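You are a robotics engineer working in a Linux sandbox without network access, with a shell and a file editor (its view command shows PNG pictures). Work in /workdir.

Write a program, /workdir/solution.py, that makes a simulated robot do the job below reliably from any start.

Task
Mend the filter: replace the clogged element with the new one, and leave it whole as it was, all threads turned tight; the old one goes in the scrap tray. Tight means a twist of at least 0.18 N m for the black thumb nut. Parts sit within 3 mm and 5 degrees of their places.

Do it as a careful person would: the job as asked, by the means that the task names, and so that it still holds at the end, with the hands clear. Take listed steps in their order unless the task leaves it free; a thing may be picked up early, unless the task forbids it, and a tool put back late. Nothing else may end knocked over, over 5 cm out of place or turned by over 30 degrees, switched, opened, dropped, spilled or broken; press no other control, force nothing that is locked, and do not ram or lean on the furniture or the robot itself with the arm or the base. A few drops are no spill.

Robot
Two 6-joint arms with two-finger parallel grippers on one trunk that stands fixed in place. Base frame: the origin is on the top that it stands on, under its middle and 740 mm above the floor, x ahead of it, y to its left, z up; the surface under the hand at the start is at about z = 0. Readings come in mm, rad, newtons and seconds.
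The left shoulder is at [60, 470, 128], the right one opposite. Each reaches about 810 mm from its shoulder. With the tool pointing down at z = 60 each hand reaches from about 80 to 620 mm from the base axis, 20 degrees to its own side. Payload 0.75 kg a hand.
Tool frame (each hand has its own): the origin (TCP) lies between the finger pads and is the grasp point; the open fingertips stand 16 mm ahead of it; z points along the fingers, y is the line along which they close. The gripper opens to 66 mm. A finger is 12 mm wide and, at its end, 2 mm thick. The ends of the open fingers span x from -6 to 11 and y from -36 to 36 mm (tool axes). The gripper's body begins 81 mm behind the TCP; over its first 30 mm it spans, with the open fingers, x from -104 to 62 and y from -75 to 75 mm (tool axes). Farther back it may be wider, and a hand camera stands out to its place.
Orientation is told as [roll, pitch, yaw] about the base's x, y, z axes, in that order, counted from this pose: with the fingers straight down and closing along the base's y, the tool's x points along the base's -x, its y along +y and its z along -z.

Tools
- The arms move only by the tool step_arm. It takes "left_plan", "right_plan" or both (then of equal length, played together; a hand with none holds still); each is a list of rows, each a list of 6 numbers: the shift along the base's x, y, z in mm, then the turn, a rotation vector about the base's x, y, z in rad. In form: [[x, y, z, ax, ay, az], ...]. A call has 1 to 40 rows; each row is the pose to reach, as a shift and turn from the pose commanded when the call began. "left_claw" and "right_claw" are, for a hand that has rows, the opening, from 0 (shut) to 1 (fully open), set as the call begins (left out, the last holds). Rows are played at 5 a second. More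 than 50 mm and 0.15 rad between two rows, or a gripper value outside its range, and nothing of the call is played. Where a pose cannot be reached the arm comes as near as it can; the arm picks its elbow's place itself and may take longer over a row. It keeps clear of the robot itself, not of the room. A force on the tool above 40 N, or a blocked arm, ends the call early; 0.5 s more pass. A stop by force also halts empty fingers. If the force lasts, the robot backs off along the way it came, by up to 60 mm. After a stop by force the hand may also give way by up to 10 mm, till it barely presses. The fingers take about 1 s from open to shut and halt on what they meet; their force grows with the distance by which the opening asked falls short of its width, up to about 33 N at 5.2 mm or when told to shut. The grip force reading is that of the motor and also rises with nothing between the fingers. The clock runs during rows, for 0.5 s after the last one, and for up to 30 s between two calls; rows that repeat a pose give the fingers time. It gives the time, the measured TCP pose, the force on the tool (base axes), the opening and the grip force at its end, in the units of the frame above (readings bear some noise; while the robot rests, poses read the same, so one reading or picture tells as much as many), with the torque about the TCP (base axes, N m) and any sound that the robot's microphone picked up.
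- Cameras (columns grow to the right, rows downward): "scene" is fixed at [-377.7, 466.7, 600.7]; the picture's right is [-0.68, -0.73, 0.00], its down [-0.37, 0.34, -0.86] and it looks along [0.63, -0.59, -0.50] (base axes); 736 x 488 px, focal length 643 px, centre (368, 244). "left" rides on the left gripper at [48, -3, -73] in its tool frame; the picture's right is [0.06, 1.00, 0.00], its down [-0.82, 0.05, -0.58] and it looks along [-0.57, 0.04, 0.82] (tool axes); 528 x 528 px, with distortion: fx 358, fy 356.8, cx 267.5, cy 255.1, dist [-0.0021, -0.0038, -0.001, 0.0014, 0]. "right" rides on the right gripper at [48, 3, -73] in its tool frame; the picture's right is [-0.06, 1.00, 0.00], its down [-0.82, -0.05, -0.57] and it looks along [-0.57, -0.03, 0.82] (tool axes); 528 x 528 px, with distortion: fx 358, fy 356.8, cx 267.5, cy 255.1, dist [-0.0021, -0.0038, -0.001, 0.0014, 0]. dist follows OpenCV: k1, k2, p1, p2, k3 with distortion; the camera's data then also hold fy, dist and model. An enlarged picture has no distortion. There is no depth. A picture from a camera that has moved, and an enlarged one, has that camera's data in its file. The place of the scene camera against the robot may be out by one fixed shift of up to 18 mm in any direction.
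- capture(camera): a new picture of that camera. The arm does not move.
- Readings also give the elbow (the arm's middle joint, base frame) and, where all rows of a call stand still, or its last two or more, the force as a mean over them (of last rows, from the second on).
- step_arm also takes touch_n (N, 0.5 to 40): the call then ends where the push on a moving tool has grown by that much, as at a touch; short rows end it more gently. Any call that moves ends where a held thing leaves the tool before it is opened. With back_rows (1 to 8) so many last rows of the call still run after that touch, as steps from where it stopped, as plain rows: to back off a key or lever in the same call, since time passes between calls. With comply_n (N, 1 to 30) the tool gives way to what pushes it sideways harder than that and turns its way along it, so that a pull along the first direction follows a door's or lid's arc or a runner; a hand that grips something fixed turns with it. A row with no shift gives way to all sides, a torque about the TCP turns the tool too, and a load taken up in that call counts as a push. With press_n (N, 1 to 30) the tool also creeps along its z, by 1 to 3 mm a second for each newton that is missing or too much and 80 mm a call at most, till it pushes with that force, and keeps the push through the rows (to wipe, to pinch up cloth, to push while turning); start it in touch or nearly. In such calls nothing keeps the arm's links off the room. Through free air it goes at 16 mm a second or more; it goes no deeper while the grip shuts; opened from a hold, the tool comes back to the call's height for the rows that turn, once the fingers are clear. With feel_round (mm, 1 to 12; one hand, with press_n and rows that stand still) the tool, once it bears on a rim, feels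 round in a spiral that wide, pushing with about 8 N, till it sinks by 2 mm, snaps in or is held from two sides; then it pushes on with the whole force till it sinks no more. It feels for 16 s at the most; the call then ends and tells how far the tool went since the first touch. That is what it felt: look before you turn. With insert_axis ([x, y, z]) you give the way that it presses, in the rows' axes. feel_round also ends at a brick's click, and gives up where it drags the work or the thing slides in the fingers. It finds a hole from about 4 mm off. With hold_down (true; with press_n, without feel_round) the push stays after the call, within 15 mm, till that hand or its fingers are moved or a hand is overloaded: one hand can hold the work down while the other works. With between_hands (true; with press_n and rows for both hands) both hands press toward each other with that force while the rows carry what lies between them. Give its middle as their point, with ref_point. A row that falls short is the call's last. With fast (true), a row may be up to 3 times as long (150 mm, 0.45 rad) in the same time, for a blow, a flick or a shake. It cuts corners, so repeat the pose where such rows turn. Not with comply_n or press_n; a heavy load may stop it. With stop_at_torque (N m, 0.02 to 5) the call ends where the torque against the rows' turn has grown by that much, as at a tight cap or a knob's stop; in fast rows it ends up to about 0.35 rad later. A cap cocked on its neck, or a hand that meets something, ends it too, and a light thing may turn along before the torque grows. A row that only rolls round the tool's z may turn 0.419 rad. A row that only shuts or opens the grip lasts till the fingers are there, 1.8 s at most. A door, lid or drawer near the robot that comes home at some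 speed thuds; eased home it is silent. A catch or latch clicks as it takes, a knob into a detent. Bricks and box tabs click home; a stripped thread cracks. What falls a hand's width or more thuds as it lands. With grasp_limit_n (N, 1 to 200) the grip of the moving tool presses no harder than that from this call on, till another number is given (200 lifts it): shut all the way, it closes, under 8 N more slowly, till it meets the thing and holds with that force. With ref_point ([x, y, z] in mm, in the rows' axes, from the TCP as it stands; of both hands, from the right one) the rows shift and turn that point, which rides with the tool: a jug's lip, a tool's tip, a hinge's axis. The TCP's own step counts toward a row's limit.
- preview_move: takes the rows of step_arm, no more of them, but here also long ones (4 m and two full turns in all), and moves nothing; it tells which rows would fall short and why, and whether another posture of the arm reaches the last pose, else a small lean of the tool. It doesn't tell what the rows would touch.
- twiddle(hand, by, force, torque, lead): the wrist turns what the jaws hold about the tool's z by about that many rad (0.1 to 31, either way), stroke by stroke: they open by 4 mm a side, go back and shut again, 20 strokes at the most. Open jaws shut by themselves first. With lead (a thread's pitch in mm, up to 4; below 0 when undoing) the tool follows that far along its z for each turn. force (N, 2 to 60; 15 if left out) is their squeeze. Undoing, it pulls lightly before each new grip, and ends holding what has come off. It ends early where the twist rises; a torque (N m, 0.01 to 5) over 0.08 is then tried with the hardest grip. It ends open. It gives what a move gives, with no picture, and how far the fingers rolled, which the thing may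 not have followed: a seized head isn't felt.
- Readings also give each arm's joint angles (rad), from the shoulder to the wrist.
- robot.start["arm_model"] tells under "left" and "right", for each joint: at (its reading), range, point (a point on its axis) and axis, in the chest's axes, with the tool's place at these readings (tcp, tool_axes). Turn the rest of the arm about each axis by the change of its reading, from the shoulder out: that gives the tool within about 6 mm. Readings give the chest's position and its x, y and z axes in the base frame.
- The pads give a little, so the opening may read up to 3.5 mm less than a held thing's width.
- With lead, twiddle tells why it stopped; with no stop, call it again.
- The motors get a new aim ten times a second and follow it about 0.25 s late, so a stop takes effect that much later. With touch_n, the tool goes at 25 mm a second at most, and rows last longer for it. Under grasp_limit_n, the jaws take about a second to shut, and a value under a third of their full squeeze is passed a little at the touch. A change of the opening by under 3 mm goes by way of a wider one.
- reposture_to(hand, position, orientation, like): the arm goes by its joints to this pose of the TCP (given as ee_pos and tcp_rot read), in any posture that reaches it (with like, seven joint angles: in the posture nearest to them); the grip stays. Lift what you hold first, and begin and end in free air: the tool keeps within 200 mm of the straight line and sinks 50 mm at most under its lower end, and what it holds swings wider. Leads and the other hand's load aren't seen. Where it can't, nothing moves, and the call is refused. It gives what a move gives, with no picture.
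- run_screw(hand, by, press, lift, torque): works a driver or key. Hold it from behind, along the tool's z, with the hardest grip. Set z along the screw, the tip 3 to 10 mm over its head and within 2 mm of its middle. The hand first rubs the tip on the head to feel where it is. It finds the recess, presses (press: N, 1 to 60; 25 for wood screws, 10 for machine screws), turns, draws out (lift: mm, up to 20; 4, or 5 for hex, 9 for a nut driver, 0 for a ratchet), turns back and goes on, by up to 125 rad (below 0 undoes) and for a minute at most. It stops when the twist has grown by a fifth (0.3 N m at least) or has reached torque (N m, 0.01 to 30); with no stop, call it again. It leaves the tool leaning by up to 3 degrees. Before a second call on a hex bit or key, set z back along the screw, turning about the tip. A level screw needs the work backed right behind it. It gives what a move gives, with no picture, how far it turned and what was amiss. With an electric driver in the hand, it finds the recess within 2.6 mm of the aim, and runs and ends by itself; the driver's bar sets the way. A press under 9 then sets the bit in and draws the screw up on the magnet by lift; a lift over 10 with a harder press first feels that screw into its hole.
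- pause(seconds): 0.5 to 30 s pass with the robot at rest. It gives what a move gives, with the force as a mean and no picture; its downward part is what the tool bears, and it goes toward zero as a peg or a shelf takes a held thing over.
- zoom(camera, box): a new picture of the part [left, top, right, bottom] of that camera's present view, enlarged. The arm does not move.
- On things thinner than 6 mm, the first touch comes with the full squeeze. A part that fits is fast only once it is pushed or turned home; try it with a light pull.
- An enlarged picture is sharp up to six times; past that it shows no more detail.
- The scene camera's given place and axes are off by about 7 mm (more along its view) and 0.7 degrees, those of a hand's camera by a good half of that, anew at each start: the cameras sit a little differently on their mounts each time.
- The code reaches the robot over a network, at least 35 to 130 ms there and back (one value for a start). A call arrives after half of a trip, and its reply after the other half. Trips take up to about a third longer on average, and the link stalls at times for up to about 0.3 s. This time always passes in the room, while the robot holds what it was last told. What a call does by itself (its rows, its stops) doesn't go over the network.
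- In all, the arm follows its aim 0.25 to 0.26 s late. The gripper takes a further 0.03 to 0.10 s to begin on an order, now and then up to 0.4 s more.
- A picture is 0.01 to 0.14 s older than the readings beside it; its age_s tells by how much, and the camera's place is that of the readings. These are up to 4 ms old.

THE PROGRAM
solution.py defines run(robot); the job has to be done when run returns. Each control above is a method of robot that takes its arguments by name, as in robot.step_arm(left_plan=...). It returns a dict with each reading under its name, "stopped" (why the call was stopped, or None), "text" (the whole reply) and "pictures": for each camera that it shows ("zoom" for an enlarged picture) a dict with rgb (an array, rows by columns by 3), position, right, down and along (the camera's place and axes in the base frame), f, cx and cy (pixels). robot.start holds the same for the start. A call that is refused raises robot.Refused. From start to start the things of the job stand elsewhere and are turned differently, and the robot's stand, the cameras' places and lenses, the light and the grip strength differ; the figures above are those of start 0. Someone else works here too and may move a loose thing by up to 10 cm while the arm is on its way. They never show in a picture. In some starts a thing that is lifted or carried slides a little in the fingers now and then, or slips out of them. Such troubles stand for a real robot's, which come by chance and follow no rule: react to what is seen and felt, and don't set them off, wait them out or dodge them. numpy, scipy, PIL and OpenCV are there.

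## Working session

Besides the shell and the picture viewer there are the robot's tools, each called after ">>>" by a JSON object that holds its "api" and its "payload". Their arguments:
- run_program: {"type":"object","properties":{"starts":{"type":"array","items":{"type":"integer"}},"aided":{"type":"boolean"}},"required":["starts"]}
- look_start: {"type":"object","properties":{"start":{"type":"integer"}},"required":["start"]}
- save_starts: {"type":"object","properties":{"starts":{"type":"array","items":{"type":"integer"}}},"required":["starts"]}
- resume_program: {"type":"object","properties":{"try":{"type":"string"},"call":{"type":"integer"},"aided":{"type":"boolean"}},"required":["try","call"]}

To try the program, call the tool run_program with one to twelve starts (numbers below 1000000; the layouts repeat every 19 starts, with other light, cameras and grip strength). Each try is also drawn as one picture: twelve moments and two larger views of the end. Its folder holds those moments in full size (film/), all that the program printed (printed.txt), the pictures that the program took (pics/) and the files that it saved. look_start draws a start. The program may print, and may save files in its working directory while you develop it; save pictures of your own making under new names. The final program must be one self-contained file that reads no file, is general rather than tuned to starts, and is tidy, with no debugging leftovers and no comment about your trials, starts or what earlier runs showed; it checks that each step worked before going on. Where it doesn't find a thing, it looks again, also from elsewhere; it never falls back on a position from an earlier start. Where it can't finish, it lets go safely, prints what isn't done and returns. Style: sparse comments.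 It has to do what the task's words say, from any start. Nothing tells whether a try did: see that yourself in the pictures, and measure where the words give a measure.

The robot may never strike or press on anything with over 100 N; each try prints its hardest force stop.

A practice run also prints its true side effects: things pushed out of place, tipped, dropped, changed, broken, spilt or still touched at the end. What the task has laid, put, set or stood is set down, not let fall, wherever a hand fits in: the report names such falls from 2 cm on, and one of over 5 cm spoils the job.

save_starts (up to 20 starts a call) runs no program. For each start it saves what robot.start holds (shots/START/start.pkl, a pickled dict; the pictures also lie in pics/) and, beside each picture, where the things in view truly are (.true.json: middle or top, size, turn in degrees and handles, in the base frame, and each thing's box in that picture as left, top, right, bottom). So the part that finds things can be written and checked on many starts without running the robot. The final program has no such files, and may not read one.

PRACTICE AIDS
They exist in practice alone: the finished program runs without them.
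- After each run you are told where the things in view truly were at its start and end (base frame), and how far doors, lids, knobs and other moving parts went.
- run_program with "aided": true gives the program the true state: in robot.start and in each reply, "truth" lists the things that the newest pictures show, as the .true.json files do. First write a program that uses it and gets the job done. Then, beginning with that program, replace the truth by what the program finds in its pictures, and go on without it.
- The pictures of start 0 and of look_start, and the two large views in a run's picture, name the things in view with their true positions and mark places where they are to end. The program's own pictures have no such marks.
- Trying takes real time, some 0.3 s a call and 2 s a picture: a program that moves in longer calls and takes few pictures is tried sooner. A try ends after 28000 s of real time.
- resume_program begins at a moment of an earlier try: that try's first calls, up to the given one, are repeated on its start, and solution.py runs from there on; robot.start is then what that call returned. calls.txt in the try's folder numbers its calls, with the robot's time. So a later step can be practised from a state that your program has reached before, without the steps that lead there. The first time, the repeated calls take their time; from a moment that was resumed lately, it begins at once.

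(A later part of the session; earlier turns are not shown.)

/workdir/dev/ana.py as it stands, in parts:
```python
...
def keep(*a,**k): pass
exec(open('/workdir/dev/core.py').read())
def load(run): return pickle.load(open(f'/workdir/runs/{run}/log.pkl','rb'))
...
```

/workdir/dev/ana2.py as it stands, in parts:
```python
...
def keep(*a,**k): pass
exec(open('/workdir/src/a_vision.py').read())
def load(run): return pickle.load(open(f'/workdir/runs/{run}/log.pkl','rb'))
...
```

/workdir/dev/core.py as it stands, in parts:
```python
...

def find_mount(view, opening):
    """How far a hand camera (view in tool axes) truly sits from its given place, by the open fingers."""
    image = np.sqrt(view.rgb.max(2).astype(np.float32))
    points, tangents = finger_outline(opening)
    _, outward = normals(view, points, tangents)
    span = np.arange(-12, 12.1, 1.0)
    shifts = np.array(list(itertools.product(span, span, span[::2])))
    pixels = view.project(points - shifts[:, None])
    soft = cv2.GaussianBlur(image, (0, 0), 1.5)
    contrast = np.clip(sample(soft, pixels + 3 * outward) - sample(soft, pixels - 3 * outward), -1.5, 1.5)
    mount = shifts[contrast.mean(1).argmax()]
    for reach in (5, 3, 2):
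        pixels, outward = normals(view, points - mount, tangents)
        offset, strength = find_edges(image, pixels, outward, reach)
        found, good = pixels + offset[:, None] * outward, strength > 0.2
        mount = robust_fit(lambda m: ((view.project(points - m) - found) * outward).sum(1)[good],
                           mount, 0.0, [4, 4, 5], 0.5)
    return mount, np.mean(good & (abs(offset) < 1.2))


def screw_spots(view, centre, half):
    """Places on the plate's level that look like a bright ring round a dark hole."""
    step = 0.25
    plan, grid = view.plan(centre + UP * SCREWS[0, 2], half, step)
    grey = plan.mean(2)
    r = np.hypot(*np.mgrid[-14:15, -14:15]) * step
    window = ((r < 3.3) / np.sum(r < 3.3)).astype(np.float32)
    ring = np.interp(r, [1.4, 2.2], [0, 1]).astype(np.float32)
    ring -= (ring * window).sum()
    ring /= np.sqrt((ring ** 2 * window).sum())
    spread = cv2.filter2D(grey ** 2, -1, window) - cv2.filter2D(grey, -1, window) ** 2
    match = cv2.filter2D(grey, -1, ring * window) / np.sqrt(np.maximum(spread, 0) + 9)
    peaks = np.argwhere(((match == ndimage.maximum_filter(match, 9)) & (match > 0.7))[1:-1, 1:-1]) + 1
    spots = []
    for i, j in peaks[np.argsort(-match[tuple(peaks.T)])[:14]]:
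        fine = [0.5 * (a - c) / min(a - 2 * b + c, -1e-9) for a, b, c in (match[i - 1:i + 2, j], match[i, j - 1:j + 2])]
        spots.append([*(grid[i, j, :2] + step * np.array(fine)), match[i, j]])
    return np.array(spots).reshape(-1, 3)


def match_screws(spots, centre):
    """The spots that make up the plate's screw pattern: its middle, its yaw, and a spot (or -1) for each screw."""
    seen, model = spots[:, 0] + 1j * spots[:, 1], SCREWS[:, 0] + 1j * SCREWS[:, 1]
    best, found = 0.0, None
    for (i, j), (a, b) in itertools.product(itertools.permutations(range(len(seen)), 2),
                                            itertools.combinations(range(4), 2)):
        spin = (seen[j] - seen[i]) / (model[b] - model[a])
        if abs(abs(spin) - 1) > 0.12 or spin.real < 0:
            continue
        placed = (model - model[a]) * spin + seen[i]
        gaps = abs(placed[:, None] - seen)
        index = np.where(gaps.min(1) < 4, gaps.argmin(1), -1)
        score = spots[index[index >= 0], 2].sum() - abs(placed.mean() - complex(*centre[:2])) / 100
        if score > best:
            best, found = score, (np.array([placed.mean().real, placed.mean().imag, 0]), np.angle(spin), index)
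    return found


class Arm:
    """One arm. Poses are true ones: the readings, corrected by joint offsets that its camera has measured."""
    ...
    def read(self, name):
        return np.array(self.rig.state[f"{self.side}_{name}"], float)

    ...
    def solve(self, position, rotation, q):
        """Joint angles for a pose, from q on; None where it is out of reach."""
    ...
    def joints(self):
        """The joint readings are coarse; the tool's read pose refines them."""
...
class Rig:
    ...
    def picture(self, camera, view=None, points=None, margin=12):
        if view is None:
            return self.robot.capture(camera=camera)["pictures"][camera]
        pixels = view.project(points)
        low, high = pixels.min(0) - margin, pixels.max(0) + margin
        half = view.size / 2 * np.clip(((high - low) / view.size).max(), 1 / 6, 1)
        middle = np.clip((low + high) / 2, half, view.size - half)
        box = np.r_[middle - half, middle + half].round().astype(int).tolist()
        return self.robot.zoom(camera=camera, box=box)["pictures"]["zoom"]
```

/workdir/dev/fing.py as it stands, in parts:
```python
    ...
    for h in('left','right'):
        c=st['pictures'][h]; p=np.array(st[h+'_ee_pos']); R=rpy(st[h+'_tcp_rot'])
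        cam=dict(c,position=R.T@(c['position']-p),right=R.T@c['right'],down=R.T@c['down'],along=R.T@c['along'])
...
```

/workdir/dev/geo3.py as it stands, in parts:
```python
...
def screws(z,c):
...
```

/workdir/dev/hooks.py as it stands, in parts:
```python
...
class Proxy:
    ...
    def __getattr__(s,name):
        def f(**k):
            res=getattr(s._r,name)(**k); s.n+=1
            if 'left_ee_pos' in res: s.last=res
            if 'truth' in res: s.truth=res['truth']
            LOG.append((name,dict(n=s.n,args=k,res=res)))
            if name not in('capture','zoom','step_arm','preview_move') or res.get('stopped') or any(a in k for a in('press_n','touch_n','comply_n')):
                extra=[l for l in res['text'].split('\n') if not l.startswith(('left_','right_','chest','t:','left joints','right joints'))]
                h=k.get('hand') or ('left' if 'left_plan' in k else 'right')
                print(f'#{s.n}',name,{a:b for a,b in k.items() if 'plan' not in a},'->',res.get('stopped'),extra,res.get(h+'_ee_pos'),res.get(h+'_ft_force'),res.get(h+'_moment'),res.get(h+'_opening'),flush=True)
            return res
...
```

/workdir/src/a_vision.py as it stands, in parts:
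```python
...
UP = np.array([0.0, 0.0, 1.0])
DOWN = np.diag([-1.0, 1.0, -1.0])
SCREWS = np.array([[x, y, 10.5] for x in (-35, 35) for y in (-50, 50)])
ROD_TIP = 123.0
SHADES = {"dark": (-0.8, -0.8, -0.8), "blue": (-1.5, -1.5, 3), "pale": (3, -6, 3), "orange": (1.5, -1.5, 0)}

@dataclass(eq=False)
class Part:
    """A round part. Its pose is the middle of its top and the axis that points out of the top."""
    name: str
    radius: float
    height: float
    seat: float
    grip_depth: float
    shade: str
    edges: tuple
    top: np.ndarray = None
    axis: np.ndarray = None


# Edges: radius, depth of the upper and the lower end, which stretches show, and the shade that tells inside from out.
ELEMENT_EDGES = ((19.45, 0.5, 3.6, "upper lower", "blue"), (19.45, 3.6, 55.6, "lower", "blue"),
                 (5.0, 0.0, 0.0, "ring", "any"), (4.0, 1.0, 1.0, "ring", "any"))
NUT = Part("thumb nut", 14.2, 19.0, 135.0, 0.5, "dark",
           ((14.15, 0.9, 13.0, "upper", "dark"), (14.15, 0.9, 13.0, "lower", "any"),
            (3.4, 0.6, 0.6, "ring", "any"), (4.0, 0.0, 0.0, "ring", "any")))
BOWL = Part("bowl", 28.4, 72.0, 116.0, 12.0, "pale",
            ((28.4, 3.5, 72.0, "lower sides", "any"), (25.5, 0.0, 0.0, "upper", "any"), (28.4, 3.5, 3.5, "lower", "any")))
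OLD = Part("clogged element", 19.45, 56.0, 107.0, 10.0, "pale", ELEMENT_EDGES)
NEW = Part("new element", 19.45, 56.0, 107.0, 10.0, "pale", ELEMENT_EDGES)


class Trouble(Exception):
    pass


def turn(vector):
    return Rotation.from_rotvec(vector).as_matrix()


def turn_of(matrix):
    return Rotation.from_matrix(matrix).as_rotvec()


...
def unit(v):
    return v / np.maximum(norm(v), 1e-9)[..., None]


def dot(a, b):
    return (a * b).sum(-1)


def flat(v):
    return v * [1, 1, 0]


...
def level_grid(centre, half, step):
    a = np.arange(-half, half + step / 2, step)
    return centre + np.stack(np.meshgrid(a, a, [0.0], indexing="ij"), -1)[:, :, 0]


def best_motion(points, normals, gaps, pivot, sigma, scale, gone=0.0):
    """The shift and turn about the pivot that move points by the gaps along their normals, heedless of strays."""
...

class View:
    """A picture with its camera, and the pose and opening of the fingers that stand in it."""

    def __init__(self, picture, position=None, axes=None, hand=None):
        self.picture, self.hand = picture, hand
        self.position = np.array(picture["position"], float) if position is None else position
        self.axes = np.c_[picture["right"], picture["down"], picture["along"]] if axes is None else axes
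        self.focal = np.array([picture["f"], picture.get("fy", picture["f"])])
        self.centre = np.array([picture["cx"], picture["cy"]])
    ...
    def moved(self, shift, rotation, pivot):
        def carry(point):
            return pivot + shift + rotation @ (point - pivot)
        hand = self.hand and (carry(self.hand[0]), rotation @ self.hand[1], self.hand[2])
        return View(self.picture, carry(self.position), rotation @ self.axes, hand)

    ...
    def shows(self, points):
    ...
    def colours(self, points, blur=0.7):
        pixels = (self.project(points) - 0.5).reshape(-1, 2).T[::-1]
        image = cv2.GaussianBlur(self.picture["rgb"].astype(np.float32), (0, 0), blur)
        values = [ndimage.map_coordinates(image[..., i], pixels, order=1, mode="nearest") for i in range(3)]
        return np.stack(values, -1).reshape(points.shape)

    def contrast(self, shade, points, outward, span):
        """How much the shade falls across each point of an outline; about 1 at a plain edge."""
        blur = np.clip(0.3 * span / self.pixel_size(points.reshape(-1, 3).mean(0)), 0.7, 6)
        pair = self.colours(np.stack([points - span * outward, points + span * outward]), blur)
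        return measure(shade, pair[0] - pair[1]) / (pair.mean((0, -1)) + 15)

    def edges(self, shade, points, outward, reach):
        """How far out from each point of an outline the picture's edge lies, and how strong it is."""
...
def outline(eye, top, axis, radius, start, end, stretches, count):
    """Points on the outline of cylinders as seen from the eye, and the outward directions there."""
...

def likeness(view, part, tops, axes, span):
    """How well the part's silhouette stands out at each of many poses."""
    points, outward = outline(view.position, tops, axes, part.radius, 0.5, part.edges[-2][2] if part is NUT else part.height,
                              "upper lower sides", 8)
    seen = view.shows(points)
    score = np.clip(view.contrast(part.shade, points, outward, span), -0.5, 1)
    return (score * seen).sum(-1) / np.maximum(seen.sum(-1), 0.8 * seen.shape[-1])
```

```bash
cd /workdir; python - <<'E'
s=open('src/a_vision.py').read()
s=s.replace("[[x, y, 10.5]","[[x, y, 11.0]").replace("ROD_TIP = 123.0","ROD_TIP = 123.4")
a=s.index("@dataclass"); b=s.index("class Trouble")
s=s[:a]+'''@dataclass(eq=False)
class Part:
    """A round part. Its pose is the middle of its top and the axis that points out of the top.

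    Its figure serves to find it and its edges to measure it. Each entry is a cylinder: radius, depths of its two
    ends, the stretches of its outline that show, and the shade by which the inside stands out.
    """
    name: str
    width: float
    height: float
    seat: float
    grip_depth: float
    figure: tuple
    edges: tuple
    top: np.ndarray = None
    axis: np.ndarray = None
    fitted: bool = True


ELEMENT = (39.0, 56.0, 107.0, 10.0,
           ((19.85, 0.5, 3.6, "upper lower", "blue"), (19.5, 0.5, 56.0, "upper lower sides", "pale")),
           ((19.85, 0.5, 3.6, "upper lower", "blue"), (19.85, 3.6, 55.6, "lower", "blue"),
            (5.1, 0.0, 0.0, "ring", "any"), (4.1, 1.0, 1.0, "ring", "any")))
BOWL = (57.0, 72.0, 116.0, 12.0,
        ((28.0, 2.5, 72.0, "upper lower sides", "pale"),),
        ((28.5, 4.5, 72.0, "lower sides", "any"), (25.0, 0.0, 0.0, "upper", "any"), (28.5, 4.5, 4.5, "lower", "any")))
NUT = (29.0, 19.0, 135.0, 0.0,
       ((14.5, 0.9, 12.0, "upper lower", "dark"), (14.5, 0.9, 12.0, "upper lower", "pale")),
       ((14.75, 0.9, 13.0, "upper", "dark"), (14.75, 0.9, 13.0, "lower", "any"),
        (3.4, 0.6, 0.6, "ring", "any"), (4.05, 0.0, 0.0, "ring", "any")))
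TIP_EDGES = ((1.98, 0.0, 0.0, "ring", "any"), (2.95, 1.0, 10.0, "upper sides", "any"))


'''+s[b:]
a=s.index("def likeness(")
s=s[:a]+'''def likeness(view, figure, tops, axes, span):
    """How well a figure stands out at each of many poses, up to 1."""
    scores = []
    for *cylinder, shade in figure:
        points, outward = outline(view.position, tops, axes, *cylinder, 8)
        seen = view.shows(points)
        score = np.clip(view.contrast(shade, points, outward, span), -0.5, 1)
        scores.append((score * seen).sum(-1) / np.maximum(seen.sum(-1), 0.8 * seen.shape[-1]))
    return np.mean(scores, 0)


def best_places(view, figure, centre, half, step, axis=UP):
    """The places on a level where a figure stands out most, best first, with their scores."""
    tops = level_grid(centre, half, step)
    score, seen = np.zeros(tops.shape[:2]), view.shows(tops)
    if seen.any():
        score[seen] = likeness(view, figure, tops[seen], axis, 0.9 * step)
    peaks = (score == ndimage.maximum_filter(score, 7)) & (score > 0.2)
    order = np.argsort(-score[peaks])
    return list(zip(tops[peaks][order], score[peaks][order]))


def find_mount(view, opening):
    """How far a hand camera (view in tool axes) truly sits from its given place, told by the open fingers."""
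    y, points, outward = opening / 2, [], []
    for side in ([1, -1, 1], [1, 1, 1]):
        for a, b, count in (([8.9, y, 16], [0.6, y, 16], 10), ([-0.65, y, 14.5], [-4.4, y, -8], 16),
                            ([14.3, y + 5.3, -2], [10.3, y + 0.55, 14.5], 16)):
            line = np.linspace(a, b, count) * side
            points.append(line)
            outward.append(unit(np.cross(line - view.position, line[-1] - line[0])) * side[1])
    points, outward = np.vstack(points), np.vstack(outward)
    span = np.arange(-12, 12.1, 1.0)
    shifts = np.array(list(itertools.product(span, span, span[::2])))
    mount = shifts[np.clip(view.contrast("dark", points - shifts[:, None], outward, 0.8), -0.5, 0.5).mean(1).argmax()]
    for reach in (1.4, 0.9, 0.6):
        gaps, strength = view.edges("dark", points - mount, outward, reach)
        good = strength > 0.15
        mount = mount - best_motion(points[good], outward[good], gaps[good], 0.0,
                                    np.array([4, 4, 5, 1e-6, 1e-6, 1e-6]), 0.12, np.r_[-mount, 0, 0, 0])[:3]
    return mount, np.mean(good & (abs(gaps) < 0.3))


def screw_spots(view, centre, half):
    """Places on the level of the plate's screws that look like a bright ring round a dark hole, and how much so."""
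    step = 0.25
    grid = level_grid(flat(centre) + UP * SCREWS[0, 2], half, step)
    grey = view.colours(grid, 0.5).mean(2)
    r = np.hypot(*np.mgrid[-14:15, -14:15]) * step
    window = ((r < 3.3) / np.sum(r < 3.3)).astype(np.float32)
    ring = np.interp(r, [1.5, 2.4], [0, 1]).astype(np.float32)
    ring -= (ring * window).sum()
    ring /= np.sqrt((ring ** 2 * window).sum())
    spread = cv2.filter2D(grey ** 2, -1, window) - cv2.filter2D(grey, -1, window) ** 2
    match = cv2.filter2D(grey, -1, ring * window) / np.sqrt(np.maximum(spread, 0) + 9)
    peaks = np.argwhere(((match == ndimage.maximum_filter(match, 9)) & (match > 0.78))[1:-1, 1:-1]) + 1
    spots = []
    for i, j in peaks[np.argsort(-match[tuple(peaks.T)])[:14]]:
        fine = [0.5 * (a - c) / min(a - 2 * b + c, -1e-9) for a, b, c in (match[i - 1:i + 2, j], match[i, j - 1:j + 2])]
        spots.append([*(grid[i, j, :2] + step * np.array(fine)), match[i, j]])
    return np.array(spots).reshape(-1, 3)


def match_screws(spots, screws, slack, swing):
    """Pairs of a screw and the spot where it shows, for the pattern shifted and turned within the given bounds."""
    seen, model = spots[:, 0] + 1j * spots[:, 1], screws[:, 0] + 1j * screws[:, 1]
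    best, pairs = 0.0, []
    for (i, j), (a, b) in itertools.product(itertools.permutations(range(len(seen)), 2),
                                            itertools.combinations(range(4), 2)):
        spin = (seen[j] - seen[i]) / (model[b] - model[a])
        placed = (model - model[a]) * spin + seen[i]
        shift = abs(placed.mean() - model.mean())
        if abs(abs(spin) - 1) > 0.12 or abs(np.angle(spin)) > swing or shift > slack:
            continue
        gaps = abs(placed[:, None] - seen)
        hits = [(k, gaps[k].argmin()) for k in range(4) if gaps[k].min() < min(5, slack)]
        score = sum(spots[n, 2] for _, n in hits) - shift / 100
        if score > best:
            best, pairs = score, [(screws[k], np.r_[spots[n, :2], screws[k, 2]]) for k, n in hits]
    return pairs


def line_up(eye, pairs, pivot, sigma, scale):
    """The shift and turn about the pivot that put each pair's first point on the line of sight to its second."""
    model, seen = (np.array(points) for points in zip(*pairs))
    rays = unit(seen - eye)
    across = unit(np.cross(rays, [1.0, 0, 0]))
    normals = np.vstack([across, np.cross(rays, across)])
    shift, rotation = np.zeros(3), np.eye(3)
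    for width in (30, 10, 3, 1, 1):
        points = np.tile((model - pivot) @ rotation.T + pivot + shift, (2, 1))
        gaps = dot(eye - points, normals)
        motion = best_motion(points, normals, gaps, pivot + shift, sigma, width * scale, np.r_[shift, turn_of(rotation)])
        shift, rotation = shift + motion[:3], turn(motion[3:]) @ rotation
    return shift, rotation, abs(gaps).max()
'''
open('src/a_vision.py','w').write(s)
E
cat > /tmp/a.py <<'E'
exec(open('/workdir/dev/ana2.py').read())
exec(open('/workdir/dev/core.py').read().replace('class View','class OldView').replace('def find_mount','def old_mount').replace('def screw_spots','def o1').replace('def match_screws','def o2').replace('SCREWS =','S0 =').replace('return View','return OldView'))
import json,glob
for s in range(19):
    st=pickle.load(open(f'/workdir/shots/{s}/start.pkl','rb'))
    out=[]
    for h in('left','right'):
        p=np.array(st[h+'_ee_pos']); r=Rotation.from_euler('xyz',st[h+'_tcp_rot']).as_matrix()@DOWN
        t0=time.time(); m,sh=find_mount(View(st['pictures'][h]).moved(-p,r.T,p),st[h+'_opening']); dt=time.time()-t0
        m0,s0=old_mount(OldView(st['pictures'][h]).moved(-p,r.T,p),st[h+'_opening'])
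        out.append(f'{m} {sh:.2f} diff {m-m0} {s0:.2f}')
    print(s,' | '.join(out),round(dt,2))
E
python /tmp/a.py
cat > /tmp/b.py <<'E'
exec(open('/workdir/dev/ana.py').read())
class Rb: pass
rb=Rb(); rb.start=pickle.load(open(f'/workdir/shots/0/start.pkl','rb')); A=Arm(Rig(rb),'right')
print(A.pivots,A.zero,A.axes,A.tcp)
for lean in (0,.2,.4,.6):
  out=[]
  for z in (20,50,100,150,200,250,300,350):
    q=A.joints(); R=turn(np.array([0,-lean,0]))@DOWN; last=None
    for d in range(300,800,5):
        q=A.solve(np.array([60+d,-470,z]),R,q)
        if q is None or np.any(q<A.limits[:,0]+.02) or np.any(q>A.limits[:,1]-.02) or q[2]>2.45: break
        last=d,q
    out.append((z,last[0],last[1][[1,2,4]].round(2).tolist()))
  print(lean,out)
E
python /tmp/b.py
```

```text
0 [-0.92 -1.18 -0.86] 1.00 diff [ 0.05 -0.02 -0.29] 0.98 | [ 1.15  4.36 -4.55] 0.90 diff [ 0.05  0.03 -0.5 ] 0.65 0.19
1 [-2.77 -1.1   4.45] 1.00 diff [ 0.05 -0.01 -0.19] 0.99 | [ 6.27 -3.11 -5.27] 1.00 diff [ 0.04  0.02 -0.22] 1.00 0.18
2 [ 3.32  0.35 -2.37] 0.79 diff [ 0.01 -0.   -0.07] 0.79 | [-3.14 -2.77 -0.74] 1.00 diff [ 0.04  0.03 -0.08] 1.00 0.19
3 [ 0.22  0.69 -1.59] 0.85 diff [ 0.14 -0.    0.36] 0.71 | [ 5.23  2.36 -1.  ] 1.00 diff [ 0.05  0.02 -0.22] 0.99 0.19
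4 [ 5.3   1.99 -4.69] 1.00 diff [ 0.04 -0.01 -0.19] 0.96 | [-5.1   2.98  4.03] 1.00 diff [ 0.01  0.01 -0.16] 1.00 0.19
5 [ 2.16 -0.38 -5.64] 0.82 diff [ 0.09  0.   -0.14] 0.85 | [-0.51  2.78  2.73] 0.99 diff [ 0.    0.03 -0.12] 1.00 0.19
6 [-1.75 -3.87  1.55] 0.96 diff [ 0.03 -0.01 -0.19] 0.93 | [ 2.26 -1.43 -3.17] 1.00 diff [ 0.04  0.03 -0.2 ] 0.99 0.19
7 [-0.01  0.51  1.48] 1.00 diff [ 0.04  0.01 -0.15] 1.00 | [ 8.43 -2.7  -8.21] 1.00 diff [ 0.06  0.02 -0.25] 0.99 0.18
8 [ 3.42 -1.58 -5.6 ] 0.99 diff [ 0.06 -0.   -0.19] 0.99 | [-1.36  5.47  3.33] 0.48 diff [0.19 0.11 0.48] 0.50 0.19
9 [ 0.77 -5.89 -8.22] 0.94 diff [ 0.03 -0.02 -0.21] 0.92 | [ 1.19 -0.83  5.23] 0.99 diff [-0.    0.01 -0.02] 0.99 0.18
10 [ 4.16 -2.    1.09] 0.94 diff [ 0.05 -0.01 -0.11] 0.95 | [ 1.46 -0.42 -2.71] 0.95 diff [ 0.05  0.02 -0.26] 0.96 0.18
11 [-2.13  2.01  2.91] 1.00 diff [ 0.09  0.01 -0.01] 0.93 | [ 7.92 -0.93 -6.02] 1.00 diff [ 0.02  0.02 -0.1 ] 1.00 0.19
12 [6.05 1.   1.  ] 0.98 diff [ 0.05 -0.   -0.16] 0.96 | [-1.42 -2.54 -1.53] 1.00 diff [ 0.03  0.   -0.26] 0.99 0.2
13 [ 4.64 -0.89 -2.97] 0.70 diff [ 0.17 -0.08 -0.6 ] 0.67 | [-0.48 -1.39  3.98] 1.00 diff [ 0.09  0.02 -0.3 ] 1.00 0.18
14 [-5.41 -2.76  5.61] 0.95 diff [ 0.07 -0.02 -0.25] 0.94 | [-1.04 -1.54 -0.35] 0.96 diff [ 0.03  0.02 -0.16] 0.95 0.18
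15 [-4.34 -1.67  4.85] 0.82 diff [ 0.05 -0.02 -0.2 ] 0.81 | [-1.77 -2.68 -1.15] 1.00 diff [ 0.04  0.01 -0.15] 1.00 0.18
16 [-1.07  2.81  2.34] 0.95 diff [ 0.08  0.02 -0.11] 0.89 | [-0.47  0.4  -1.6 ] 1.00 diff [ 0.02  0.01 -0.09] 1.00 0.18
17 [4.57 0.93 0.44] 0.77 diff [ 0.24 -0.04  0.02] 0.74 | [-3.16 -2.81  0.2 ] 1.00 diff [ 0.05  0.03 -0.18] 1.00 0.18
18 [ 0.06  3.99 -4.58] 1.00 diff [ 0.03  0.01 -0.1 ] 1.00 | [-2.8  -1.96  9.69] 0.68 diff [ 0.04  0.03 -0.49] 0.71 0.18
[[  59.9 -469.9   80. ]
 [  59.9 -469.9  128. ]
 [ 112.8 -407.4  422.7]
 [ 239.2 -258.   463.8]
 [ 302.4 -183.3  484.4]
 [ 301.4 -184.5  379.6]] [ 0.87  0.08  1.29 -0.    1.79  0.86] [[ 0.    0.    1.  ]
 [-0.76  0.65  0.  ]
 [-0.76  0.65  0.  ]
 [ 0.63  0.75  0.21]
 [-0.76  0.65 -0.  ]
 [-0.01 -0.01 -1.  ]] [ 300.6 -185.6  284.6]
0 [(20, 595, [1.11, 0.42, 1.61]), (50, 590, [1.07, 0.4, 1.67]), (100, 580, [1.04, 0.3, 1.81]), (150, 560, [0.89, 0.41, 1.84]), (200, 540, [0.85, 0.32, 1.97]), (250, 510, [0.72, 0.38, 2.04]), (300, 475, [0.62, 0.38, 2.14]), (350, 420, [0.4, 0.57, 2.17])]
0.2 [(20, 635, [1.12, 0.42, 1.4]), (50, 630, [1.07, 0.42, 1.46]), (100, 620, [1.02, 0.34, 1.58]), (150, 600, [0.88, 0.44, 1.62]), (200, 580, [0.82, 0.38, 1.74]), (250, 555, [0.79, 0.26, 1.89]), (300, 520, [0.67, 0.3, 1.97]), (350, 475, [0.52, 0.37, 2.05])]Traceback (most recent call last):
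  File "/tmp/b.py", line 13, in <module>
    out.append((z,last[0],last[1][[1,2,4]].round(2).tolist()))
                  ~~~~^^^
TypeError: 'NoneType' object is not subscriptable
```

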